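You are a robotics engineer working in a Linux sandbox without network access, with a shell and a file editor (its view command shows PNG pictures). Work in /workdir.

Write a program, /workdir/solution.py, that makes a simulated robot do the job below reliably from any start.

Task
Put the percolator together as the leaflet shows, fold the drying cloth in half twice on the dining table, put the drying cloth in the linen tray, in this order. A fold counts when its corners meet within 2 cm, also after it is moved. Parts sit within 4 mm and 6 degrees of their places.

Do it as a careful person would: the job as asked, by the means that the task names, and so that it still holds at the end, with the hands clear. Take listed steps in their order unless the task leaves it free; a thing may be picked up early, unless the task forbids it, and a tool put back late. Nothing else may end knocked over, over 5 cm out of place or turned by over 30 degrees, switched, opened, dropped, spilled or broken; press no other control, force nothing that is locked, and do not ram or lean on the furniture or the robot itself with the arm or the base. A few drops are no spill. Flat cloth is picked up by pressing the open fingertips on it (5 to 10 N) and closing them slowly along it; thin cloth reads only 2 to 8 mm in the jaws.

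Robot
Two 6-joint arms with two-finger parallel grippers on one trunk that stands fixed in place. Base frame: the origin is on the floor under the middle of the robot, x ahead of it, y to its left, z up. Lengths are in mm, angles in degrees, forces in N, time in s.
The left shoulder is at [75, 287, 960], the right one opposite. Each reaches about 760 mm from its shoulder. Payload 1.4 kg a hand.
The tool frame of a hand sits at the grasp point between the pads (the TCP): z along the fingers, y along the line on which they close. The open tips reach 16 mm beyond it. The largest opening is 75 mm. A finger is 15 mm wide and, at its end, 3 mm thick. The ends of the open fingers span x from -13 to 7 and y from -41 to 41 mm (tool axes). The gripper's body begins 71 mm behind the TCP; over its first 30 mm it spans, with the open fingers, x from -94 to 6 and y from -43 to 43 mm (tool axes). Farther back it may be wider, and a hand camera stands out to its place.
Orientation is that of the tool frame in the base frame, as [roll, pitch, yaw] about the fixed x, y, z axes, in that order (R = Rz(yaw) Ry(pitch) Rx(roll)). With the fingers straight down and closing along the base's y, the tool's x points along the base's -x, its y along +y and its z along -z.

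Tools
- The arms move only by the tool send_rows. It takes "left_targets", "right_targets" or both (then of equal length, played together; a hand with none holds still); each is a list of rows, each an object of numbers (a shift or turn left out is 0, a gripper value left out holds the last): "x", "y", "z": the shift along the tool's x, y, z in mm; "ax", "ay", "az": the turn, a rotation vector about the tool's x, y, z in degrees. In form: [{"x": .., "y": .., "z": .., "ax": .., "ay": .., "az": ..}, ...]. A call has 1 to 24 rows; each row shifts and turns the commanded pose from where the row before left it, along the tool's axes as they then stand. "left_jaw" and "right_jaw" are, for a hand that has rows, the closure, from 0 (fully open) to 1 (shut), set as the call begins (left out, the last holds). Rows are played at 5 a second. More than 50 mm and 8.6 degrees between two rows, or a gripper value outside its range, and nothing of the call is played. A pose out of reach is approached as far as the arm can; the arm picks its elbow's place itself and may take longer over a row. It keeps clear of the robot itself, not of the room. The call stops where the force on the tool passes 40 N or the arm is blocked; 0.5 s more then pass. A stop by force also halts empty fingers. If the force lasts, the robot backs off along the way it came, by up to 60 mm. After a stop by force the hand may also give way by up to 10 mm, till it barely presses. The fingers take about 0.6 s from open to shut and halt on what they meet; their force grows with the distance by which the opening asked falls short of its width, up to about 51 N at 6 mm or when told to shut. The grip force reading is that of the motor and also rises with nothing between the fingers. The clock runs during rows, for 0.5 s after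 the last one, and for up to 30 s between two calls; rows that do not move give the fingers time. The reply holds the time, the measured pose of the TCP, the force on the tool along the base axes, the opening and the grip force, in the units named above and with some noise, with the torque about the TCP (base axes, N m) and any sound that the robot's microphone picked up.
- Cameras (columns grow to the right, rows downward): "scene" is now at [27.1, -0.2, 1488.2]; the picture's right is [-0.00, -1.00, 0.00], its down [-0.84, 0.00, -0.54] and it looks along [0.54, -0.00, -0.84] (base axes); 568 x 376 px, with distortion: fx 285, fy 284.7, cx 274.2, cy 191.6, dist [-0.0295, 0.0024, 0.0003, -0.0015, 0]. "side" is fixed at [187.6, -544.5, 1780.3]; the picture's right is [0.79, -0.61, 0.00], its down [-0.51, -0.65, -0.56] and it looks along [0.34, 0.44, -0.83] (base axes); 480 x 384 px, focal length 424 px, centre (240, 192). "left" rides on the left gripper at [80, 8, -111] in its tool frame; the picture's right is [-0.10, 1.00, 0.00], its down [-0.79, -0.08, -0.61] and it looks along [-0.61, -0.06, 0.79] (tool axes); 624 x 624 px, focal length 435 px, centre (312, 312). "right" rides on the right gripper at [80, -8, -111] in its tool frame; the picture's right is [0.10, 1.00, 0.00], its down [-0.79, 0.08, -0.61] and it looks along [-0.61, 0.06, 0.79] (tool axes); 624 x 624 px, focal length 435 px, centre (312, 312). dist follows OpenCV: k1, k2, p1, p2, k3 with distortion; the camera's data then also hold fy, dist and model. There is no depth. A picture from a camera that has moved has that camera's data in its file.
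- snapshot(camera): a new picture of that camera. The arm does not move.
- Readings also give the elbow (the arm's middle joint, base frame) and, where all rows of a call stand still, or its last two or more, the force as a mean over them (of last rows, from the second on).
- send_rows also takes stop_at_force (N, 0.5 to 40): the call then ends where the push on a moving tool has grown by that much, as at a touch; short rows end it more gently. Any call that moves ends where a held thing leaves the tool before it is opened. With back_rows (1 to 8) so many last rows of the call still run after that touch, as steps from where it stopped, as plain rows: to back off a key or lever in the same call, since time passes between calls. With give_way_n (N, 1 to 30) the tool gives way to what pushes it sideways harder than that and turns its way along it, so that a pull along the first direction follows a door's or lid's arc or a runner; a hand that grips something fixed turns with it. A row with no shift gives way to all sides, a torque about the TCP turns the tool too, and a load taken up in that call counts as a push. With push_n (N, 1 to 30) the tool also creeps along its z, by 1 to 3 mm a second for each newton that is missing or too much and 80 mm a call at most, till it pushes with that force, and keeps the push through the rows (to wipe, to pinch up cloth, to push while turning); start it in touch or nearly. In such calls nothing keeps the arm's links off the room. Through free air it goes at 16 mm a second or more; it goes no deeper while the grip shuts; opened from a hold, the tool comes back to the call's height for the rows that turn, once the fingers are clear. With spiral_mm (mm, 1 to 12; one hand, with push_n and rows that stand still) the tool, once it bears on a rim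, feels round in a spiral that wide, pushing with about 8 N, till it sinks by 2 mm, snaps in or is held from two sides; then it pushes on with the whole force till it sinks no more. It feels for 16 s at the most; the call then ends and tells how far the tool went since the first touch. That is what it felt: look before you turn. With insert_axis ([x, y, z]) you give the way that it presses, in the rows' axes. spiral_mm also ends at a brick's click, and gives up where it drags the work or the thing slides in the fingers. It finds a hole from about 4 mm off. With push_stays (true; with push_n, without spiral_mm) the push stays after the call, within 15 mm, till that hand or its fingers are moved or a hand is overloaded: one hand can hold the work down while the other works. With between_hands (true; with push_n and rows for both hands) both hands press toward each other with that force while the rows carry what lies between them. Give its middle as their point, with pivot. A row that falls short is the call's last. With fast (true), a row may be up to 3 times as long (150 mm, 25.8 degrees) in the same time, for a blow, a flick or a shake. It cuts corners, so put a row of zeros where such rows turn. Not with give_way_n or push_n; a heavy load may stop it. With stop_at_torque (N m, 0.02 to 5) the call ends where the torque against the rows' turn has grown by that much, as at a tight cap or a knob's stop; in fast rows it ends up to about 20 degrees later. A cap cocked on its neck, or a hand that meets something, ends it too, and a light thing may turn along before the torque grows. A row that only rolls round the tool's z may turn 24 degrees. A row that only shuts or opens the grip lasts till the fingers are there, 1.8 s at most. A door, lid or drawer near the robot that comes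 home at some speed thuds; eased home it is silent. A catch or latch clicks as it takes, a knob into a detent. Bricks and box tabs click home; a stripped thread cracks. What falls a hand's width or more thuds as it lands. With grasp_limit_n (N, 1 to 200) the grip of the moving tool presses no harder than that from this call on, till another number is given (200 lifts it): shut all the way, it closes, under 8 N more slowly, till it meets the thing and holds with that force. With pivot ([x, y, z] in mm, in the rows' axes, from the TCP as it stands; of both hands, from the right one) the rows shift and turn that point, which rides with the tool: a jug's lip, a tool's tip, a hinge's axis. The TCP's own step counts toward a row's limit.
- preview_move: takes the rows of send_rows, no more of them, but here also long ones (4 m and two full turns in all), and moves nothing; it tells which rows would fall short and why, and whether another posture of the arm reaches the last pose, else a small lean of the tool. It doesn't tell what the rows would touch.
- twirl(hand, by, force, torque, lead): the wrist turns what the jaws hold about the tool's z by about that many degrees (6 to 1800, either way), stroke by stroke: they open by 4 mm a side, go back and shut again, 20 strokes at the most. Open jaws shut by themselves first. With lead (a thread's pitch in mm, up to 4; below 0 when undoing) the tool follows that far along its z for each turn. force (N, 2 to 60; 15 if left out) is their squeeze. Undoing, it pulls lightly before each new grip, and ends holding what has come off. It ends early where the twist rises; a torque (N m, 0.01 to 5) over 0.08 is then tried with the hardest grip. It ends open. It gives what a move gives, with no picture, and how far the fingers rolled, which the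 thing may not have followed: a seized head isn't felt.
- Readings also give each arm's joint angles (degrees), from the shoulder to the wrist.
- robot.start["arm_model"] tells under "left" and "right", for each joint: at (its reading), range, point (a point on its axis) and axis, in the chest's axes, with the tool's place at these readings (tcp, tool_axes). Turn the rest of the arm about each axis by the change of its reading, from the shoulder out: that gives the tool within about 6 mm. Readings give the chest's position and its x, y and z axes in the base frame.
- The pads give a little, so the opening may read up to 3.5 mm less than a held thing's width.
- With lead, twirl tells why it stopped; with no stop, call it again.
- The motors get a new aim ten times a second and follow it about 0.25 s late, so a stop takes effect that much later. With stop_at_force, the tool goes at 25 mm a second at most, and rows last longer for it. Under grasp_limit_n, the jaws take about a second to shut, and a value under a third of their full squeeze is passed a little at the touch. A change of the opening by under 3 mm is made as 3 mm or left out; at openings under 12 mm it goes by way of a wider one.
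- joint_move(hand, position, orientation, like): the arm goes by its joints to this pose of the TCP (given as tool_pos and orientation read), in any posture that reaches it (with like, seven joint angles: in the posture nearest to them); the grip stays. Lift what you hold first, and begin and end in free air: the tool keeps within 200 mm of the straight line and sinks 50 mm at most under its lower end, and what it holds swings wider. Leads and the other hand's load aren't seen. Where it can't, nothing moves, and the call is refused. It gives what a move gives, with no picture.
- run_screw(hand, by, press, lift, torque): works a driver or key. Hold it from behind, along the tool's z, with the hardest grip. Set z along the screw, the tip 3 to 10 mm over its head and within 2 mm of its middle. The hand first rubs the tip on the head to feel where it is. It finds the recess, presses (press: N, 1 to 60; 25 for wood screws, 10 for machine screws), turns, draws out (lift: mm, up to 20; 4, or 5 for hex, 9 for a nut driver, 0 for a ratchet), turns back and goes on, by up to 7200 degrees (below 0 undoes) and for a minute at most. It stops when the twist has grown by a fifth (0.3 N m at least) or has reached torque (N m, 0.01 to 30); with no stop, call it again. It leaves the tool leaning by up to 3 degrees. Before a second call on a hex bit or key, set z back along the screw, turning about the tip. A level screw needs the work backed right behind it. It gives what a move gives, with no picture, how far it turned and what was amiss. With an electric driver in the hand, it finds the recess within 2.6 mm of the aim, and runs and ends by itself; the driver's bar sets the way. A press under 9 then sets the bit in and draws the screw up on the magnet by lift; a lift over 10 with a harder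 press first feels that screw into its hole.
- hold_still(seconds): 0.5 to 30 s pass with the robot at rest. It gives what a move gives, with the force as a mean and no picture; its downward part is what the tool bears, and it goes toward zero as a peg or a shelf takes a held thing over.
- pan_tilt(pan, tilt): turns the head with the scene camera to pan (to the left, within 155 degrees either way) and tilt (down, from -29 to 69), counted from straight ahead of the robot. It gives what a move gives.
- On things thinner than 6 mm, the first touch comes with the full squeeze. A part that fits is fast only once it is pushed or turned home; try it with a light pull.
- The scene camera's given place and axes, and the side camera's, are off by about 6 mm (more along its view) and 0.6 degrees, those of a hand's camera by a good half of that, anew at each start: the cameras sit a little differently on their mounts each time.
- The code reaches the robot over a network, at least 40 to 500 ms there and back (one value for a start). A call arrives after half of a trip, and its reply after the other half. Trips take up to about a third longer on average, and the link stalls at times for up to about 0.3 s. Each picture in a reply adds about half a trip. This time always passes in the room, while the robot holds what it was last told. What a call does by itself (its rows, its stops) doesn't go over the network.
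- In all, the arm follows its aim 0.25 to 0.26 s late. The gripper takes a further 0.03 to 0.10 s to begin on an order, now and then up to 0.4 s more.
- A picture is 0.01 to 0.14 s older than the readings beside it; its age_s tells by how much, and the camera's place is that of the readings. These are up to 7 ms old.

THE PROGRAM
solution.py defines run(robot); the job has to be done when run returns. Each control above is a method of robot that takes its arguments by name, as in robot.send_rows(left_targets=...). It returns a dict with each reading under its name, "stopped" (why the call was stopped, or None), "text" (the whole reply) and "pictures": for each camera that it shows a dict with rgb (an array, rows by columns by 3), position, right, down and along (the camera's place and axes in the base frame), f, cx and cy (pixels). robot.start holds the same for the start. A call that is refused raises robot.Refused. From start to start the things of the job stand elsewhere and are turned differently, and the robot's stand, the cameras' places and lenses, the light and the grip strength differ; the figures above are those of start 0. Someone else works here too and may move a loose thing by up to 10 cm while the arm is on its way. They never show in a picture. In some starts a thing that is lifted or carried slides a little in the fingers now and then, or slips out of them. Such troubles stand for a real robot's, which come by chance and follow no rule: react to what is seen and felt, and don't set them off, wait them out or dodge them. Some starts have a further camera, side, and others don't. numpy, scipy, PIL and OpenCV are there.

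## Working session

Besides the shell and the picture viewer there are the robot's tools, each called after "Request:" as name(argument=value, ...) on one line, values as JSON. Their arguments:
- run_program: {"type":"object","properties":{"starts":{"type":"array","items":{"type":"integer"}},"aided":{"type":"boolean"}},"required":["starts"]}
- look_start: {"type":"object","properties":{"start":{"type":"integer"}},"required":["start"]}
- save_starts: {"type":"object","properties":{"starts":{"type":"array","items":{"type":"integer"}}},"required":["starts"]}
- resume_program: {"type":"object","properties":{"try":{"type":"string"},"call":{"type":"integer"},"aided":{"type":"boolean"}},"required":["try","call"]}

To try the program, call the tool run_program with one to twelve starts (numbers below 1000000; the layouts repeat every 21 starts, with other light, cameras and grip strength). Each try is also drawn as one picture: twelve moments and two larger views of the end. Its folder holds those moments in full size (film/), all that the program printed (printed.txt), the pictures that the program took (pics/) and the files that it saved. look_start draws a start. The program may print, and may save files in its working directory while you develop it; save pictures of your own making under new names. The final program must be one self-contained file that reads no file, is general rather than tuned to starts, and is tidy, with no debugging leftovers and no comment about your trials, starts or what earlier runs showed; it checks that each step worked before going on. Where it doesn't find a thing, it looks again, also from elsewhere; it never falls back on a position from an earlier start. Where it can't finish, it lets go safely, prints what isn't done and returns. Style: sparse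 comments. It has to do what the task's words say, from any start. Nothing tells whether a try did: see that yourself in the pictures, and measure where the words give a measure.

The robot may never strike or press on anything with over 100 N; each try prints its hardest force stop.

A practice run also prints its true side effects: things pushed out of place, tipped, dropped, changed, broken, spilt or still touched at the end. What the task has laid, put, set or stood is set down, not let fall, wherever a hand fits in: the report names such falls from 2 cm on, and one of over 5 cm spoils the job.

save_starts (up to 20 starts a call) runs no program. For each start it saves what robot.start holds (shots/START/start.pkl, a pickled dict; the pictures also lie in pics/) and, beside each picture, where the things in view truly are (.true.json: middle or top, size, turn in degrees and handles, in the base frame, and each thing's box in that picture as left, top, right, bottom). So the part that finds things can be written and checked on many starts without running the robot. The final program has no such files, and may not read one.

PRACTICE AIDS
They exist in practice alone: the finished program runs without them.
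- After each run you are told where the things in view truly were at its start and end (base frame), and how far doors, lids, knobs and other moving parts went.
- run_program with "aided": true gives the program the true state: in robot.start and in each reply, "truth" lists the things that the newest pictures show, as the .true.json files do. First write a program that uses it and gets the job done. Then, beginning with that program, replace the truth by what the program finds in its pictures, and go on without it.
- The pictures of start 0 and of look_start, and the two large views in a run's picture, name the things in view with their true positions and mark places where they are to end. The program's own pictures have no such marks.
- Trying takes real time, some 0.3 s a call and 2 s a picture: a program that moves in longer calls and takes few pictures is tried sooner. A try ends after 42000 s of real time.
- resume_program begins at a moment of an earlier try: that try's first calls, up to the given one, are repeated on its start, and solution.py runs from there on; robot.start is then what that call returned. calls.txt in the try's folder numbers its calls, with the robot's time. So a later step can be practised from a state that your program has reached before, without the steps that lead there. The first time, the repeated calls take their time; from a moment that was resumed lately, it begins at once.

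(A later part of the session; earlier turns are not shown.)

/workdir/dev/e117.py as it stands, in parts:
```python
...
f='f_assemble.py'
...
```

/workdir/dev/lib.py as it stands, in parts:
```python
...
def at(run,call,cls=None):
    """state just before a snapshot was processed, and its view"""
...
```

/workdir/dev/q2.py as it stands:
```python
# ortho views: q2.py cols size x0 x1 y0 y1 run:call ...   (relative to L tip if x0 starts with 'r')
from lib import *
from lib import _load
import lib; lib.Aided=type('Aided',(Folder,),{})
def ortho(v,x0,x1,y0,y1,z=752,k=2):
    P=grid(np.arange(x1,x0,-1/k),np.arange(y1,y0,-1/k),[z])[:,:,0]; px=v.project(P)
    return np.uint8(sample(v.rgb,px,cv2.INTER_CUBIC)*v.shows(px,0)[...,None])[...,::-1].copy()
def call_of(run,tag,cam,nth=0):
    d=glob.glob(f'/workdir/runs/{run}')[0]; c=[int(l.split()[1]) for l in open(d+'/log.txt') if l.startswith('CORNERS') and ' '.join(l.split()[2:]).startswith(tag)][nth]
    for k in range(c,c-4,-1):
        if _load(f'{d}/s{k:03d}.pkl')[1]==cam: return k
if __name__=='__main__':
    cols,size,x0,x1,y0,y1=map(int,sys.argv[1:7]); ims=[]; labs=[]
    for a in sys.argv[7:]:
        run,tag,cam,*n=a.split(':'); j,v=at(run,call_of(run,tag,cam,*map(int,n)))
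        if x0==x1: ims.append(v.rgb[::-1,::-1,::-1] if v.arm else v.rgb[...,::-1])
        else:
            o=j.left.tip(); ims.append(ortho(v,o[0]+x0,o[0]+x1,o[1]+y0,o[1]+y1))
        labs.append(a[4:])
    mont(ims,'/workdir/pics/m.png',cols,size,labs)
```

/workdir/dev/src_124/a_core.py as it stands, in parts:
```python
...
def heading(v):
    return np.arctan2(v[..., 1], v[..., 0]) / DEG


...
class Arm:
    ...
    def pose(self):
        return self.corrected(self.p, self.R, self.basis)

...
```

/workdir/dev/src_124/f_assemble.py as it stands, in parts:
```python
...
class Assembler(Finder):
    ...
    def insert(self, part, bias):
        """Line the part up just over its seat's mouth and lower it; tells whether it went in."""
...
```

```bash
cd /workdir && cat dev/q3.py | head -30; cat dev/mont.py; for s in 125_start183 125_start174 124_start162 125_start181; do grep -E "CORNERS [0-9]+ (pinched|strip|turned)|^pressed|^pinched" runs/$s/log.txt | cut -c1-230; done; ls runs/125_start183/pics | tail -22; ls runs/125_start183/film
```

```text
# crops round a truth corner: q3.py cols size half corner run:tag:cam ...
from q2 import *
cols,size,half,corner=map(int,sys.argv[1:5]); ims=[]; labs=[]
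for a in sys.argv[5:]:
    run,tag,cam,*n=a.split(':'); j,v=at(run,call_of(run,tag,cam,*map(int,n)))
    C=np.array(j.T['cloth']['own_corners'],float); c=v.project(C[corner]); h=half*v.f/norm(C[corner]-v.pose()[0])
    im=sample(v.rgb,c+grid(np.linspace(-h,h,size),np.linspace(-h,h,size))[...,::-1],cv2.INTER_CUBIC)[...,::-1].copy()
    for x,col in zip((v.project(C)-c+h)/2/h*size,((0,0,255),(0,255,255),(255,0,255),(255,128,0))): cv2.circle(im,tuple(np.int32(x)),2,col,-1)
    ims.append(im[::-1,::-1].copy() if v.arm else im); labs.append(a[4:])
mont(ims,'/workdir/pics/m.png',cols,size,labs)
import sys,cv2,numpy as np
def mont(ims,out,cols=3,w=None,labels=None):
    ims=[cv2.imread(i) if isinstance(i,str) else i for i in ims]
    if w: ims=[cv2.resize(i,(w,int(i.shape[0]*w/i.shape[1])),interpolation=cv2.INTER_AREA if w<i.shape[1] else cv2.INTER_CUBIC) for i in ims]
    H=max(i.shape[0] for i in ims);W=max(i.shape[1] for i in ims)
    rows=(len(ims)+cols-1)//cols
    M=np.zeros((rows*H,cols*W,3),np.uint8)
    for k,i in enumerate(ims):
        i=i.copy()
        cv2.putText(i,str(labels[k] if labels else k),(4,18),0,.55,(0,255,255),2)
        M[k//cols*H:k//cols*H+i.shape[0],k%cols*W:k%cols*W+i.shape[1]]=i
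    cv2.imwrite(out,M)
if __name__=='__main__':
    f=sys.argv[3:]
    mont(f,'/workdir/pics/m.png',int(sys.argv[1]),int(sys.argv[2]),[x.split('/')[-1][:-4] for x in f])
pressed [ 0.48  1.35 -2.75] 10.5 tilt 0.4 [ 2.81  1.3  -0.23] 9.7 tilt 0.4
pinched [-3.12  0.51 -2.63] 2.2 [-0.4   0.2  -0.41] 2.2
CORNERS 288 pinched spread 471 O [ 565. -264.    1.] rel [[-237, -3, 0], [3, 402, 0], [-236, 400, 0]] 43 [-239, -2, 0] L [449.  94.  -2.] 2.2 R [ 453. -218.   -0.] 2.2
CORNERS 298 strip spread 410 O [ 466. -249.    1.] rel [[-19, -8, 0], [4, 401, 2], [1, 394, 0]] 43 [-3, -7, -2] L [348. 108.   9.] 2.2 R [ 253. -454.  231.] 19.2
CORNERS 304 turned spread 150 O [ 442. -123.    1.] rel [[-19, -7, 0], [-45, 118, 78], [-21, 111, 76]] 43 [24, -7, -2] L [431.  68. 180.] 1.9 R [ 253. -454.  231.] 19.2
pressed [ 0.42  3.54 -2.78] 10.9 tilt 0.4 [4.36 3.61 2.1 ] 10.2 tilt 0.1
pinched [-1.33  2.6  -2.77] 2.0 [0.81 3.17 2.28] 2.0
CORNERS 266 pinched spread 470 O [ 583. -165.    1.] rel [[-237, 0, 0], [7, 402, 0], [-231, 403, 0]] 43 [-238, 1, 0] L [472. 193.  -3.] 2.0 R [ 468. -117.    2.] 2.0
CORNERS 276 strip spread 407 O [ 488. -116.    1.] rel [[-14, -15, 0], [-5, 392, 2], [-9, 388, 0]] 43 [-4, -4, -2] L [363. 228.   9.] 2.0 R [ 255. -327.  235.] 18.9
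CORNERS 282 turned spread 145 O [456.  -4.   1.] rel [[-14, -12, 0], [-14, 110, 79], [-13, 105, 78]] 43 [1, -5, -1] L [447. 185. 181.] 2.0 R [ 255. -327.  235.] 18.9
pressed [-1.33  2.66 -2.55] 7.7 tilt 0.5 [ 2.01  0.32 -0.15] 11.4 tilt 0.4
pinched [-2.41  1.21 -2.64] 2.1 [-2.72 -1.09  0.11] 2.1
CORNERS 238 pinched spread 471 O [ 563. -262.    1.] rel [[-237, -2, 0], [4, 403, 0], [-234, 400, 0]] 43 [-238, -3, 0] L [448.  97.  -3.] 2.1 R [ 452. -218.   -0.] 2.1
CORNERS 248 strip spread 408 O [ 463. -249.    1.] rel [[-12, -8, 0], [8, 400, 2], [3, 393, 0]] 43 [-5, -7, -2] L [347. 111.   9.] 2.1 R [ 252. -455.  232.] 19.2
CORNERS 254 turned spread 147 O [ 432. -127.    1.] rel [[-14, -6, 0], [-1, 117, 79], [2, 112, 80]] 43 [3, -5, 1] L [431.  72. 181.] 2.0 R [ 252. -455.  232.] 19.2
pressed [ 2.33  1.13 -1.04] 11.4 tilt 0.2 [1.77 0.4  1.25] 13.3 tilt 0.2
pinched [-0.59 -0.47 -0.76] 2.0 [-2.28 -1.46  1.49] 2.0
CORNERS 247 pinched spread 472 O [ 538. -291.    1.] rel [[-237, 7, 0], [23, 401, 0], [-215, 409, 0]] 43 [-238, 8, 0] L [441.  67.  -0.] 2.0 R [ 424. -243.    1.] 2.0
CORNERS 257 strip spread 406 O [ 469. -255.    3.] rel [[-6, -7, -2], [-1, 399, 0], [-3, 394, -2]] 43 [-2, -5, -2] L [348.  96.   9.] 2.0 R [ 252. -456.  231.] 19.0
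CORNERS 263 turned spread 145 O [ 436. -144.    3.] rel [[-7, -7, -2], [-11, 114, 78], [-10, 108, 78]] 43 [1, -6, 0] L [432.  55. 182.] 2.0 R [ 252. -456.  232.] 19.0
343_scene.json
343_scene.png
353_left.json
353_left.png
362_left.json
362_left.png
368_scene.json
368_scene.png
370_left.json
370_left.png
385_left.json
385_left.png
392_left.json
392_left.png
398_scene.json
398_scene.png
404_scene.json
404_scene.png
413_left.json
413_left.png
415_scene.json
415_scene.png
00_0s.png
01_26s.png
02_49s.png
03_89s.png
04_117s.png
05_166s.png
06_211s.png
07_295s.png
08_360s.png
09_473s.png
10_529s.png
11_554s.png
```

```bash
cd /workdir/dev && cat q2.py | head -20; python3 q3.py 4 380 110 1 125_start183:turned:scene 125_start174:turned:scene 124_start162:turned:scene 125_start181:turned:scene 125_start183:strip:left 125_start174:strip:left 124_start162:strip:left 125_start181:strip:left
```

```text
# ortho views: q2.py cols size x0 x1 y0 y1 run:call ...   (relative to L tip if x0 starts with 'r')
from lib import *
from lib import _load
import lib; lib.Aided=type('Aided',(Folder,),{})
def ortho(v,x0,x1,y0,y1,z=752,k=2):
    P=grid(np.arange(x1,x0,-1/k),np.arange(y1,y0,-1/k),[z])[:,:,0]; px=v.project(P)
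    return np.uint8(sample(v.rgb,px,cv2.INTER_CUBIC)*v.shows(px,0)[...,None])[...,::-1].copy()
def call_of(run,tag,cam,nth=0):
    d=glob.glob(f'/workdir/runs/{run}')[0]; c=[int(l.split()[1]) for l in open(d+'/log.txt') if l.startswith('CORNERS') and ' '.join(l.split()[2:]).startswith(tag)][nth]
    for k in range(c,c-4,-1):
        if _load(f'{d}/s{k:03d}.pkl')[1]==cam: return k
if __name__=='__main__':
    cols,size,x0,x1,y0,y1=map(int,sys.argv[1:7]); ims=[]; labs=[]
    for a in sys.argv[7:]:
        run,tag,cam,*n=a.split(':'); j,v=at(run,call_of(run,tag,cam,*map(int,n)))
        if x0==x1: ims.append(v.rgb[::-1,::-1,::-1] if v.arm else v.rgb[...,::-1])
        else:
            o=j.left.tip(); ims.append(ortho(v,o[0]+x0,o[0]+x1,o[1]+y0,o[1]+y1))
        labs.append(a[4:])
    mont(ims,'/workdir/pics/m.png',cols,size,labs)
```

View /workdir/pics/m.png

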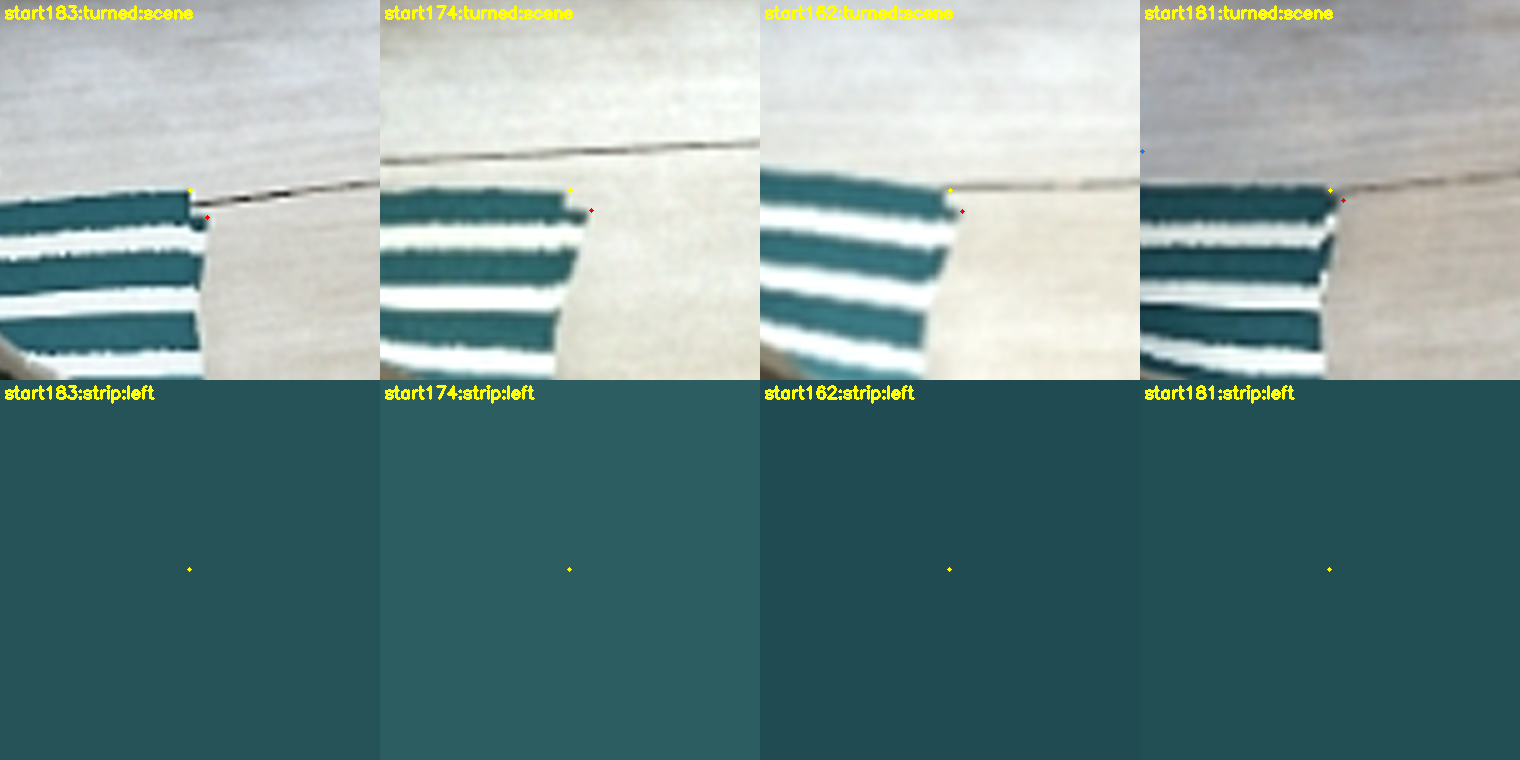

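```bash
cd /workdir/dev && python3 q2.py 4 380 -180 60 -260 -60 125_start183:turned:scene 125_start174:turned:scene 124_start162:turned:scene 125_start181:turned:scene 125_start183:held:left 125_start174:held:left 124_start162:held:left 125_start181:held:left; cp ../pics/m.png ../pics/m1.png;  python3 q2.py 4 380 0 0 0 0 125_start183:pinched:right 125_start174:pinched:right 124_start162:pinched:right 125_start181:pinched:right; python3 -c "
import cv2,numpy as np
cv2.imwrite('/workdir/pics/m.png',np.vstack([cv2.imread('/workdir/pics/m1.png'),cv2.imread('/workdir/pics/m.png')]))"
```

```text
(no output)
```

View /workdir/pics/m.png

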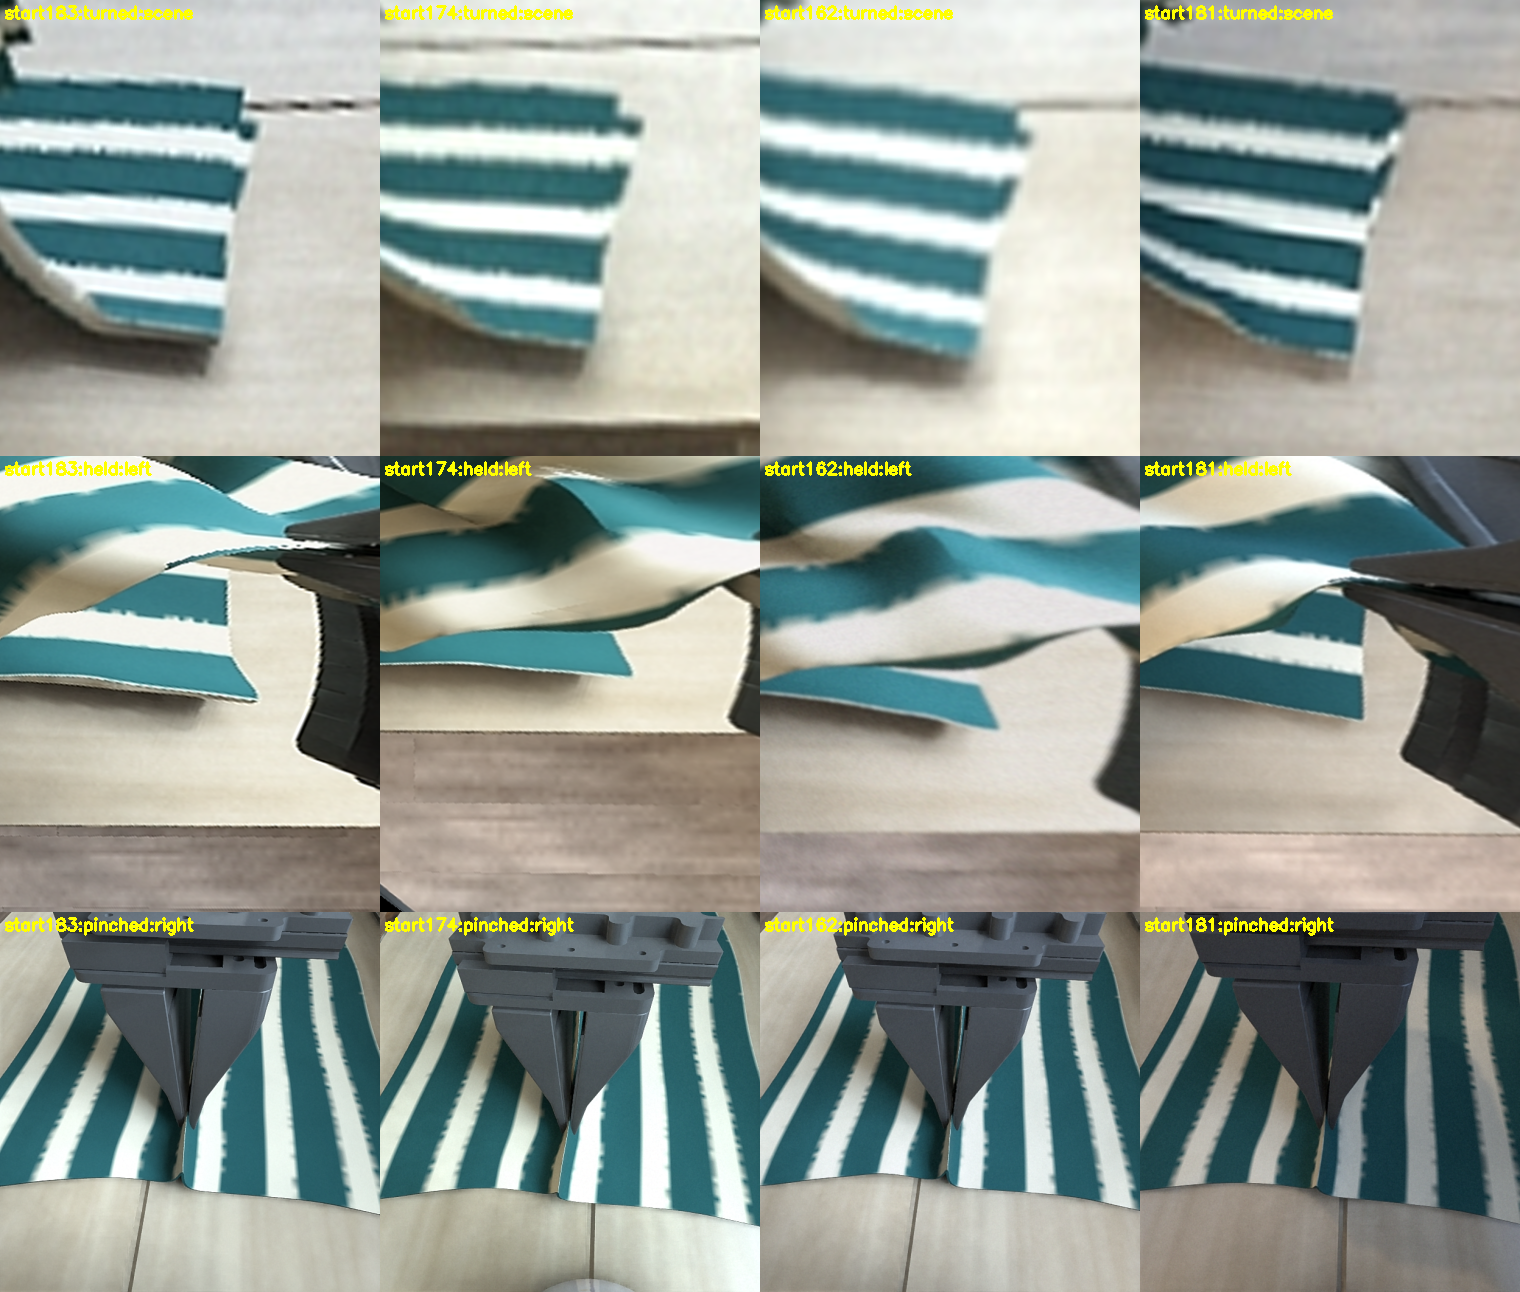

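```bash
cd /workdir && for d in runs/113_* runs/119_* runs/124_* runs/125_*; do if grep -q "RESULT spread" $d/log.txt; then echo -n "${d: -3} "; grep -E "^  at|^  grip|^length|^pack shift|CORNERS [0-9]+ (folded|scooped|gripped|lifted|RESULT)" $d/log.txt | sed -E 's/CORNERS [0-9]+ (.)[a-zA-Z]+ spread ([0-9]+) O \[([^]]*)\].*/\1\2/; s/^  at (\S+) \[([^]]*)\] \[([^]]*)\].*/at \1 [\2] F[\3]/; s/^length (\S+) (\S+).*/len \2/; s/^pack.*//; s/(\.[0-9])[0-9]/\1/g; s/  */ /g' | tr '\n' ' '; echo; fi; done | sort -k7 -n | cut -c1-150
```

```text
177  f10 len 184.4 s10 at 33.0 [-7.6 5.5 2.2] F[-2.3 2.6 4.2] g10  grip 4.2 l17 R26 
145  f10 len 185.2 s11 at 34.0 [-3.8 2.7 2.2] F[-1.8 2.3 2.2] g10  grip 4.0 l11 R65 
173  f10 len 184.1 s10 at 37.0 [-5.4 4.4 2.0] F[-0.6 2.7 2.6] g10  grip 3.7 l12 R12 
165  f18 len 183.5 s18 at 38.0 [-6.7 6.4 2.6] F[-0.9 2. 1.9] g18  grip 4.0 l19 R15 
155  f9 len 185.5 s9 at 38.5 [-4.8 2.0 1.6] F[-1.2 0.5 0. ] g9  grip 3.9 l10 R10 
166  f10 len 184.4 s10 at 39.5 [-4.7 5.3 1.9] F[-1.7 1.7 1.4] g10  grip 4.5 l11 R9 
167  f12 len 184.4 s12 at 39.5 [-5.4 2.9 1.9] F[-2.5 1.3 2.4] g12  grip 4.2 l13 R11 
160  f21 len 181.6 s21 at 40.0 [-3.6 3.3 2.3] F[-0.7 1.2 1.8] g21  grip 4.1 l24 R23 
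162  f20 len 181.7 s20 at 40.0 [-4.5 3.4 1.0] F[-1.2 1.6 1.6] g20  grip 4.2 l23 R19 
181  f10 len 184.0 s10 at 40.5 [-4.8 3.2 1.5] F[-1.1 1.4 2.1] g11  grip 9.0 s10 at 43.5 [-2.6 2.7 1.3] F[-0.5 2.4 2.4] g11  grip 4.2 l11 R10 
139  f18 len 184.4 s18 at 41.0 [1.7 1.7 1.3] F[0.2 0.6 1.3] g18  grip 4.3 l20 R19 
176  f12 len 182.6 s12 at 41.0 [-1.0 -0.0 1.1] F[-0.5 0.4 0.7] g11  grip 4.1 l12 R11 
143  f8 len 185.0 s8 at 41.5 [-3.2 0.7 1.0] F[-1.6 0.3 1.2] g8  grip 3.8 l9 R12 
141  f22 len 180.8 s21 at 42.0 [-4.8 3.4 0.6] F[-1.7 2.3 3.7] g21  grip 3.9 l26 R21 
179  f10 len 183.7 s11 at 42.0 [-5.7 4.4 2.5] F[-1.9 3. 2.1] g11  grip 4.1 l11 R19 
137  f11 len 181.9 s11 at 42.5 [-6.3 4.7 2.6] F[-1.9 1.5 2.2] g10  grip 3.9 l10 R11 
164  f14 len 184.3 s14 at 42.5 [-4.1 2. 1.6] F[-2.3 0.5 2.4] g14  grip 3.8 l13 R11 
169  f10 len 183.4 s10 at 42.5 [-6.9 3.3 2.6] F[-2.7 2.7 2.2] g10  grip 3.6 l10 R15 
152  f11 len 185.4 s11 at 43.0 [-5.6 1.9 1.8] F[-2.6 1.2 2.2] g11  grip 3.8 l14 R13 
159  f10 len 185.7 s9 at 43.0 [-6.4 2.0 2.0] F[-1.9 1.1 1.2] g9  grip 4.0 l9 R12 
163  f11 len 184.1 s11 at 43.0 [-6.8 3.3 1.8] F[-1.6 1.5 2. ] g11  grip 4.0 l14 R15 
168  f10 len 186.2 s10 at 43.5 [-5.3 1.4 2.9] F[-1.7 1.7 2.6] g10  grip 3.8 l10 R11 
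183  f21 len 181.8 s21 at 43.5 [-6.0 2.6 1.8] F[1.1 1.1 1.7] g21  grip 3.6 l26 R25 
140  f10 len 187.3 s9 at 44.0 [-7.9 5.5 1.8 ] F[-2.7 2.9 2.6] g10  grip 3.8 l10 R13 
171  f12 len 182.3 s11 at 44.5 [-6.6 5.4 2.0] F[-2.2 1.8 3.4] g11  grip 4.2 l12 R11 
148  f10 len 184.4 s10 at 45.0 [-4.6 0.7 2.5] F[-1.3 0.9 1.9] g10  grip 3.8 l10 R11 
156  f11 len 183.3 s11 at 45.0 [-9.0 4.1 2.7] F[-3. 1.9 3.6] g12  grip 4.2 l14 R14 
138  f13 len 186.9 s13 at 45.5 [-7.0 3.0 1.7] F[-2.3 1.9 3.1] g13  grip 3.9 l11 R11 
142  f11 len 183.3 s11 at 45.5 [-5.9 3.0 0.7] F[-2.5 1.5 2.9] g11  grip 3.9 l12 R13 
150  f12 len 183.9 s12 at 47.0 [-9.1 3.5 2.6] F[-2.6 2.7 3.6] g12  grip 4.0 l14 R15 
161  f11 len 185.7 s12 at 47.0 [-8.2 2.4 2.4] F[-1.8 1.5 3.2] g12  grip 3.6 l12 R12 
172  f12 len 184.8 s12 at 47.0 [-8.2 0.0 2.8] F[-1.7 2.3 2.8] g12  grip 3.8 l13 R12 
178  f9 len 189.5 s9 at 47.0 [-8.5 1.1 2.6] F[-1.8 1.3 3.1] g10  grip 4.0 l10 R11 
149  f12 len 183.1 s12 at 47.5 [-6.8 1.2 1.8] F[-2.4 1.1 2.3] g13  grip 4.0 l14 R14 
170  f11 len 185.3 s11 at 47.5 [-9.0 3.5 1.9] F[-1. 1.7 1.7] g11  grip 3.8 l11 R11 
151  f13 len 185.6 s13 at 48.0 [-7.1 2.3 2.3] F[-2.2 2.6 3.8] g12  grip 3.8 l12 R15 
158  f12 len 183.3 s12 at 48.0 [-7.9 3.8 3.6] F[-1.9 2.5 3.3] g12  grip 3.8 l15 R9 
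174  f20 len 183.6 s21 at 49.5 [-7.3 0.0 2.2] F[-1.7 1.4 3.2] g21  grip 4.1 l21 R16 
153  f13 len 187.4 s13 at 50.5 [-6.1 -0.2 2.2 ] F[-2.7 0.3 1.4] g13  grip 4.0 l14 R13 
```

```bash
cd /workdir && sed -n '/^SEATED lid/,/^KEEP assembled/p' runs/125_start173/log.txt | grep -E "^   off|^try|SLID|STOP|^  v|width|miss" | tail -75 | cut -c1-150 | sed 's/  */ /g' | paste - - | cut -c1-250 | head -60
```

```text
 off [ 1.85 -0.45] 158.65 tilt [ 0.33 -0.04] F 1.7 hand [8.46 0.12 2.64] [ 0.11 -0.92]	 v253 right lid:0.56 pot:0.97 cup:0.56 knob:0.41
 off [2.14 0.3 ] 158.99 tilt [-0.49 -0.13] F 1.4 hand [8.46 0.12 2.64] [ 0.11 -0.92]	 v255 right lid:0.54 pot:0.97 cup:0.84 knob:0.43
 off [2.47 0.11] 158.98 tilt [-1.22 -0.24] F 3.6 hand [8.46 0.12 2.64] [ 0.11 -0.92]	 v257 right lid:0.61 pot:0.94 knob:0.41
 off [ 3.56 -0.08] 158.07 tilt [-0.27 -0.01] F 4.3 hand [8.46 0.12 2.64] [ 0.11 -0.92]	 v259 right lid:0.29 pot:0.62 knob:0.69
 off [14.15 0.81] 159.68 tilt [-1.92 0.25] F 5.8 hand [7.79 0.22 2.77] [-0.4 0.16]	 v261 right lid:0.46 pot:1.00 knob:0.42
 off [6.86 0.38] 159.59 tilt [-0.53 -0.21] F 1.7 hand [8.46 0.12 2.64] [ 0.11 -0.92]	try -1 0
 v263 right lid:0.47 pot:0.99 knob:0.75	 off [-7.04 -0.37] 155.14 tilt [1.84 0.62] F 2.0 hand [7.89 0.12 2.82] [-0.33 -0.19]
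SLID [ 8.46 0.12 2.64 0. -0.02] [ 9.44 0.35 2.22 -0. -0.03]	 v265 right lid:0.46 pot:0.98 knob:0.54
 off [0.11 1.61] 154.06 tilt [-1.03 -0.34] F 0.9 hand [9.44 0.35 2.22] [-0.02 -1.7 ]	SLID [ 9.44 0.35 2.22 -0. -0.03] [ 7.77 0.15 2.87 -0.01 -0.01]
 v267 right lid:0.54 pot:0.99 knob:0.53	 off [-5.99 -2.38] 156.6 tilt [1.16 0.75] F -0.4 hand [7.77 0.15 2.87] [-0.62 -0.35]
 v269 right lid:0.54 pot:0.94 knob:0.46	 off [-0.43 -0.73] 157.57 tilt [0.15 0.2 ] F 1.8 hand [7.77 0.15 2.87] [-0.62 -0.35]
 v271 right lid:0.56 pot:0.99 knob:0.48	 off [-2.38 0.05] 154.36 tilt [0.44 0.17] F -0.1 hand [7.77 0.15 2.87] [-0.62 -0.35]
 v273 right lid:0.60 pot:0.97 knob:0.45	 off [-0.36 -0.04] 157.07 tilt [0.28 0.2 ] F 1.2 hand [7.77 0.15 2.87] [-0.62 -0.35]
SLID [ 7.77 0.15 2.87 -0.01 -0.01] [10.55 0.45 1.74 0.01 -0.07]	 v275 right lid:0.50 pot:0.98 knob:0.51
 off [7.14 1.96] 150.98 tilt [-3.62 -1.95] F 3.2 hand [10.55 0.45 1.74] [ 0.74 -3.85]	 v277 right lid:0.46 pot:0.98 knob:0.47
 off [3.09 1.82] 152.24 tilt [-2.24 -1.84] F -0.3 hand [10.55 0.45 1.74] [ 0.74 -3.85]	try 0 1
 v279 right lid:0.48 pot:0.98 knob:0.42	 off [4.07 1.54] 164.06 tilt [-0.66 -0.11] F -0.3 hand [10.55 0.45 1.74] [ 0.74 -3.85]
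SLID [10.55 0.45 1.74 0.01 -0.07] [ 8.08 0.14 2.78 -0.01 -0.01]	 v281 right lid:0.53 pot:0.99 knob:0.76
 off [-5.86 -0.88] 155.32 tilt [2.31 2.06] F 1.6 hand [8.08 0.14 2.78] [-0.67 -0.73]	 v283 right lid:0.49 pot:0.99 knob:0.45
 off [-0.86 1.01] 156.52 tilt [0.19 0.01] F 0.2 hand [8.08 0.14 2.78] [-0.67 -0.73]	 v285 right lid:0.49 pot:0.98 knob:0.43
 off [1.51 0.86] 157.96 tilt [-0.01 -0.04] F 0.1 hand [8.08 0.14 2.78] [-0.67 -0.73]	SLID [ 8.08 0.14 2.78 -0.01 -0.01] [ 9.58 0.43 2.16 0. -0.03]
 v287 right lid:0.53 pot:0.98 knob:0.55	 off [-0.69 1.46] 153.19 tilt [-0.65 -0.93] F -0.8 hand [9.58 0.43 2.16] [ 0.01 -1.81]
 v289 right lid:0.48 pot:0.98 knob:0.40	 off [1.43 0.52] 157.66 tilt [-0.42 -0.23] F 1.3 hand [9.58 0.43 2.16] [ 0.01 -1.81]
SLID [ 9.58 0.43 2.16 0. -0.03] [ 7.9 0.06 2.82 -0. -0.01]	 v291 right lid:0.50 pot:0.96 knob:0.67
 off [-2.11 2.05] 149.55 tilt [ 0.49 -0.18] F 1.4 hand [7.9 0.06 2.82] [-0.06 -0.67]	 v293 right lid:0.60 pot:0.96 knob:0.62
 off [-0.56 0.43] 149.64 tilt [-0.7 -0.05] F 3.2 hand [7.68 0.28 2.82] [-0.21 -0.72]	 v295 right lid:0.34 pot:0.98 knob:0.69
 off [6.46 0.48] 149.84 tilt [-2.11 0.27] F 6.3 hand [7.8 0.16 2.95] [-0.64 -0.59]	SLID [ 7.9 0.06 2.82 -0. -0.01] [10.52 0.75 1.77 0.01 -0.07]
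 v297 right lid:0.54 pot:1.00 knob:0.56	 off [4.5 1.49] 153.25 tilt [-2.2 -1.02] F -1.9 hand [10.52 0.75 1.77] [ 0.37 -3.73]
try 0 -1	 v299 right lid:0.71 pot:0.97 knob:0.40
 off [-0.72 -2.13] 161.1 tilt [-0.13 0.03] F 0.4 hand [10.52 0.75 1.77] [ 0.37 -3.73]	SLID [10.52 0.75 1.77 0.01 -0.07] [ 7.94 0.15 2.85 -0.01 -0.01]
 v301 right lid:0.68 pot:0.94 knob:0.70	 off [-3.73 -3.07] 155.87 tilt [2.91 1.95] F -0.2 hand [7.94 0.15 2.85] [-0.74 -0.56]
 v303 right lid:0.64 pot:0.98 knob:0.41	 off [-0.54 0.07] 154.09 tilt [0.53 0.28] F 1.0 hand [7.94 0.15 2.85] [-0.74 -0.56]
 v305 right lid:0.70 pot:0.87 knob:0.40	 off [ 1.17 -0.63] 157.5 tilt [0.53 0.23] F 0.2 hand [7.94 0.15 2.85] [-0.74 -0.56]
 v307 right lid:0.63 pot:0.97 knob:0.42	 off [ 0.31 -0.86] 155.96 tilt [0.49 0.24] F 0.7 hand [7.94 0.15 2.85] [-0.74 -0.56]
 v309 right lid:0.64 pot:0.94 knob:0.70	 off [0.53 0.26] 148.4 tilt [ 0.64 -0.14] F -0.2 hand [7.66 0.18 2.91] [-0.54 -0.31]
 v311 right lid:0.59 pot:0.84 knob:0.73	 off [0.97 0.58] 147.83 tilt [-0.17 -0.14] F 4.3 hand [7.65 0.2 2.9 ] [-0.7 -0.64]
 v313 right lid:0.51 pot:0.51 knob:0.75	 off [3.11 0.7 ] 148.28 tilt [-1.84 -0.18] F 4.7 hand [7.76 0.22 2.88] [-0.94 -0.94]
 v316 right lid:0.66 pot:0.95 knob:0.70	
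```

```bash
cd /workdir && grep -n -A12 "TROUBLE the knob is not" runs/125_start173/log.txt | cut -c1-160; grep -E "^plan|^miss|^width" runs/125_start173/log.txt | tail -4; sed -n '/TROUBLE the knob is not/,$p' runs/125_start173/log.txt | grep -E "^   off|^  v|SLID" | head -16 | cut -c1-150; cat vv.py | head; python3 - <<'EOF'
import cv2,sys
sys.path.insert(0,'/workdir/dev')
from mont import mont
import glob
d='/workdir/runs/125_start173/'
fs=sorted(glob.glob(d+'v2*.jpg'))
print([f[-8:-4] for f in fs][:30])
EOF
```

```text
347:TROUBLE the knob is not where it was
348-   t 260.6 r [ 612.8 -133.5  819.7] [ 0.9 -0.9  3.8] [0.4 0.4 0.7] 50.2
349-SHORT right hand out of reach, approached as far as the arm can: row 6 (row 6: the arm can't take that pose from this posture; short by 15.0 mm and 0.0 degr
350-   t 262.4 r [ 611.  -129.9  880.8] [0. 0. 0.] [-0.6 -1.   0.7] 50.2
351-KEEP knob call 191
352-route 0 0 43.7 [20. 20.]
353-   t 264.3 r [ 560.  -200.6  932.9] [ 0.8  0.2 -2.2] [ 0.2 -0.2  0.7] 50.2
354-    candidate knob [ 646. -184.] 0.81 0.97
355-found knob right [ 649.75 -182.85  750.  ]
356-  v193 right knob:1.00
357-plan 35.0 1.48 6.25
358-   t 266.4 r [ 559.8 -200.3  933.2] [ 0.8  0.2 -2.3] [ 1.3 -0.6 -0.4] 50.2
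359-route 0 0 5.1 [20. 20.]
plan 30.0 1.95 5.0
plan 35.0 1.48 6.25
miss [0.06 0.95 0.62]
width 28.6 26.0
  v193 right knob:1.00
  v196 right knob:0.93
  v198 right knob:0.94
  v200 right knob:0.56
  v207 right knob:0.61
   off [209.54  35.  ] 22.29 tilt [1.02 0.31] F 0.3 hand [10.84  0.16  1.27] [0.01 0.45]
  v209 right lid:0.91 pot:0.91 knob:0.63
   off [-0.77 -1.81] 174.59 tilt [-1.53  0.09] F 0.1 hand [9.23 0.07 2.27] [ 0.13 -1.46]
SLID [10.84  0.16  1.27  0.    0.01] [ 7.45  0.05  2.96 -0.   -0.01]
  v211 right lid:0.83 pot:0.98 knob:0.78
   off [-2.33  2.03] 163.9 tilt [0.13 0.27] F 0.3 hand [7.45 0.05 2.96] [-0.06 -0.67]
  v213 right lid:0.84 pot:0.84 knob:0.83
   off [-0.86  0.96] 154.49 tilt [0.65 0.59] F 0.4 hand [7.32 0.04 3.01] [-0.23 -0.29]
  v215 right lid:0.84 pot:0.97 knob:0.87
   off [ 0.61 -1.69] 155.78 tilt [0.51 0.14] F 0.2 hand [7.23 0.08 3.03] [-0.2  -0.18]
  v217 right lid:0.84 pot:1.00 knob:0.86
import sys,cv2,numpy as np,glob
sys.path.insert(0,'dev'); from mont import mont
# vv.py run cols size x y half calls...
d=glob.glob('runs/'+sys.argv[1])[0]; cols,size,x,y,h=map(int,sys.argv[2:7]); ims=[]
for k in sys.argv[7:]:
    im=cv2.imread(f'{d}/v{int(k):03d}.jpg'); im=im[max(0,y-h):y+h,max(0,x-h):x+h]
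    ims.append(np.uint8(255*(im[::-1,::-1]/255)**.75) if im.shape[0]==im.shape[1] else im)
mont(ims,'pics/m.png',cols,size,sys.argv[7:])
['v200', 'v207', 'v209', 'v211', 'v213', 'v215', 'v217', 'v219', 'v221', 'v223', 'v225', 'v227', 'v229', 'v231', 'v233', 'v235', 'v237', 'v239', 'v241', 'v243', 'v245', 'v247', 'v249', 'v251', 'v253', 'v255', 'v257', 'v259', 'v261', 'v263']
```

```bash
cd /workdir && python3 vv.py 125_start173 4 380 330 300 170 198 200 207 209 215 231 253 261 277 305 313 316;  sed -n '/TROUBLE the knob is not/,$p' runs/125_start173/log.txt | grep -E "^   off|^  v|^try" | sed -n '17,50p' | sed 's/  */ /g' | tr '\n' ' ' | sed 's/ v2/\nv2/g' | cut -c1-150
```

```text
 off [-0.61 -0.91] 155.97 tilt [0.77 0.13] F -0.2 hand [7.09 0.08 3.07] [-0.24 -0.06] 
v219 right lid:0.84 pot:1.00 knob:0.87  off [0.05 1.31] 156.7 tilt [0.65 0.07] F 0.6 hand [7.08 0.05 3.08] [-0.26 -0.08] 
v221 right lid:0.84 pot:0.98 knob:0.86  off [0.64 0.76] 157.21 tilt [0.53 0.09] F -0.4 hand [7.04 0.05 3.11] [-0.26 -0.12] 
v223 right lid:0.83 pot:1.00 knob:0.78  off [2.88 0.43] 149.36 tilt [-0.64 -0.12] F 2.1 hand [7.52 0.03 2.92] [-0.29 -0.94] 
v225 right lid:0.83 pot:0.83 knob:0.79  off [3.21 0.53] 148.58 tilt [-1.72 -0.14] F 5.7 hand [7.45 0.1 2.93] [-0.48 -1.07] 
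v227 right lid:0.53 pot:0.53 knob:0.80  off [3.74 0.48] 148.46 tilt [-3.14 -0.25] F 6.5 hand [7.37 0.06 3.02] [-0.75 -1.18] 
v229 right lid:0.47 pot:0.73 knob:0.76  off [-5.19 -1.37] 152.21 tilt [0.33 0.6 ] F -1.1 hand [7.33 0.13 3.03] [-0.93 -0.66] try 0 0 
v231 right lid:0.35 pot:0.97 knob:0.59  off [0.67 0.04] 161.44 tilt [ 1.08 -0.37] F -0.3 hand [7.48 0.13 2.95] [ 0.19 -0.26] 
v233 right lid:0.52 pot:0.83 knob:0.74  off [1.61 2.69] 158.43 tilt [-1.11 0.04] F 1.9 hand [7.77 0.05 2.87] [-0.18 -0.58] 
v235 right lid:0.49 pot:1.00 knob:0.67  off [ 2.71 -0.08] 159.07 tilt [-0.81 -0.1 ] F 0.3 hand [8.11 0.05 2.77] [ 0.03 -1.02] 
v237 right lid:0.48 pot:0.99 knob:0.63  off [ 2.56 -0.46] 158.63 tilt [-0.69 0.03] F 2.2 hand [8.12 0.05 2.76] [-0.08 -1.09] 
v239 right lid:0.51 pot:0.99 knob:0.75  off [ 1.65 -1.15] 159.1 tilt [-0.79 0.01] F 3.9 hand [7.56 0.04 2.93] [ 0.15 -0.44] 
v241 right lid:0.59 pot:0.97 knob:0.88  off [ 1.32 -2.16] 159.05 tilt [-1.18 0.01] F 4.7 hand [6.98 0.03 3.18] [ 0.25 -0.07] 
v243 right lid:0.30 pot:0.61 knob:0.76  off [12.87 -2.46] 159.63 tilt [-3.47 0.15] F 7.9 hand [7.11 0.14 3.02] [-0.05 0.41] 
v245 right lid:0.50 pot:0.98 knob:0.86  off [ 2.86 -1.02] 158.99 tilt [-1. -0.29] F 2.5 hand [ 6.92 -0.02 3.21] [ 0.28 -0.05] try 1 0 
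v247 right lid:0.51 pot:0.95 knob:0.74  off [-5.15 1.2 ] 154.09 tilt [1.09 0.07] F 2.4 hand [8.46 0.12 2.64] [ 0.11 -0.92] 
v249 right lid:0.53 pot:0.98 knob:0.45 
```

View /workdir/pics/m.png

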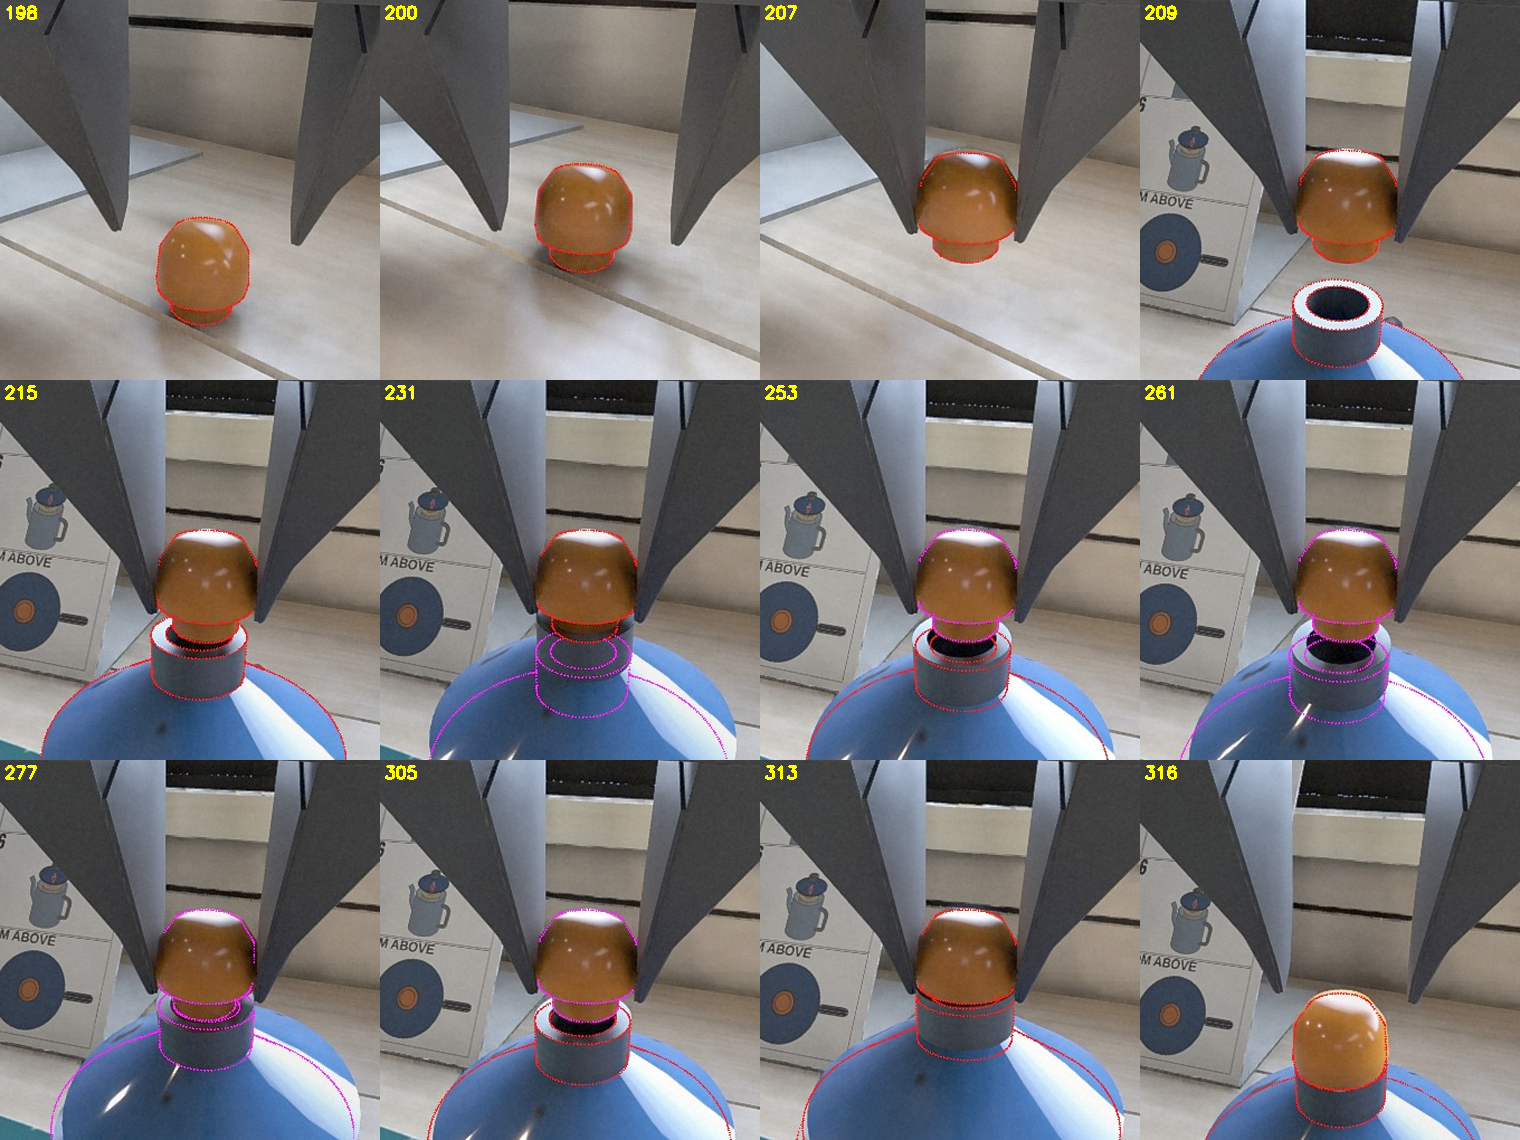

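```bash
cd /workdir/dev && cat > q27.py <<'EOF'
from lib import *
run=sys.argv[1]
for k in sys.argv[2:]:
    j,v=at(run,int(k)); T=j.T; p=T['pot']['centre']
    print(k,*[f"{n} {np.r_[np.subtract(T[n]['centre'],p)[:2],T[n]['foot_top_z'][0]-750]} t{T[n].get('tilt')}" for n in('lid','knob')],'pot',p[:2],'| est knob',(j.parts['knob'].at()-j.parts['pot'].at()).round(1),'R pitch',round(np.degrees(np.arccos(-j.right.pose()[1][2,2])),1),'yaw',round(heading(j.right.pose()[1][:,2])))
EOF
python3 q27.py 125_start173 211 215 219 221 223 225 227 229 231 233 241 245 305 309 311 313 316
```

```text
211 lid [  2.   0. 108.] t0 knob [ -2.   1. 164.] t1 pot [438.0, -215.0] | est knob [ -1.2   1.5 162.9] R pitch 33.8 yaw 13
215 lid [  2.   0. 108.] t0 knob [  1.  -3. 156.] t0 pot [438.0, -215.0] | est knob [  0.6  -2.2 155.6] R pitch 34.0 yaw 13
219 lid [  2.   0. 108.] t0 knob [  1.   0. 157.] t0 pot [438.0, -215.0] | est knob [  0.1   0.5 156.5] R pitch 33.9 yaw 14
221 lid [  2.   0. 108.] t0 knob [  1.   0. 158.] t0 pot [438.0, -215.0] | est knob [  1.   -0.4 157.1] R pitch 34.0 yaw 14
223 lid [  2.  -1. 108.] t0 knob [  2.  -1. 150.] t0 pot [438.0, -215.0] | est knob [  2.4  -0.7 149.4] R pitch 34.4 yaw 13
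225 lid [  3.   0. 108.] t1 knob [  3.   0. 150.] t1 pot [440.0, -215.0] | est knob [  6.1   0.8 148.9] R pitch 35.3 yaw 14
227 lid [  5.   0. 107.] t2 knob [  6.   0. 150.] t2 pot [441.0, -214.0] | est knob [  9.8   1.3 149. ] R pitch 36.6 yaw 14
229 lid [ -1.  -1. 107.] t5 knob [ -3.  -1. 153.] t1 pot [439.0, -215.0] | est knob [ -2.   -1.  152.2] R pitch 33.6 yaw 14
231 lid [  3.   0. 116.] t5 knob [  2.   0. 162.] t1 pot [439.0, -215.0] | est knob [  2.3  -0.5 161.2] R pitch 33.4 yaw 14
233 lid [  3.  -1. 104.] t10 knob [  3.   0. 160.] t1 pot [439.0, -215.0] | est knob [  4.3   1.1 158.7] R pitch 35.2 yaw 13
241 lid [  5.  -1. 109.] t6 knob [  6.  -3. 160.] t2 pot [439.0, -215.0] | est knob [  7.7  -1.3 158.8] R pitch 35.7 yaw 12
245 lid [  4.   0. 101.] t11 knob [  4.  -2. 160.] t2 pot [439.0, -215.0] | est knob [  6.5  -1.3 158.9] R pitch 35.7 yaw 13
305 lid [  3.   0. 106.] t5 knob [  1.  -1. 160.] t0 pot [439.0, -215.0] | est knob [  3.7  -0.2 158.7] R pitch 33.7 yaw 14
309 lid [  3.   0. 106.] t5 knob [  1.   0. 151.] t0 pot [439.0, -215.0] | est knob [  4.4   0.3 149.3] R pitch 33.9 yaw 15
311 lid [  3.   0. 107.] t5 knob [  2.   0. 150.] t0 pot [439.0, -215.0] | est knob [  5.3   1.  148.8] R pitch 34.4 yaw 15
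313 lid [  6.   0. 110.] t3 knob [  5.   0. 151.] t2 pot [441.0, -214.0] | est knob [  9.6   1.3 149. ] R pitch 35.7 yaw 14
316 lid [  3.   0. 106.] t5 knob [  0.   0. 147.] t5 pot [439.0, -215.0] | est knob [  5.5   0.4 108.1] R pitch 33.7 yaw 14
```

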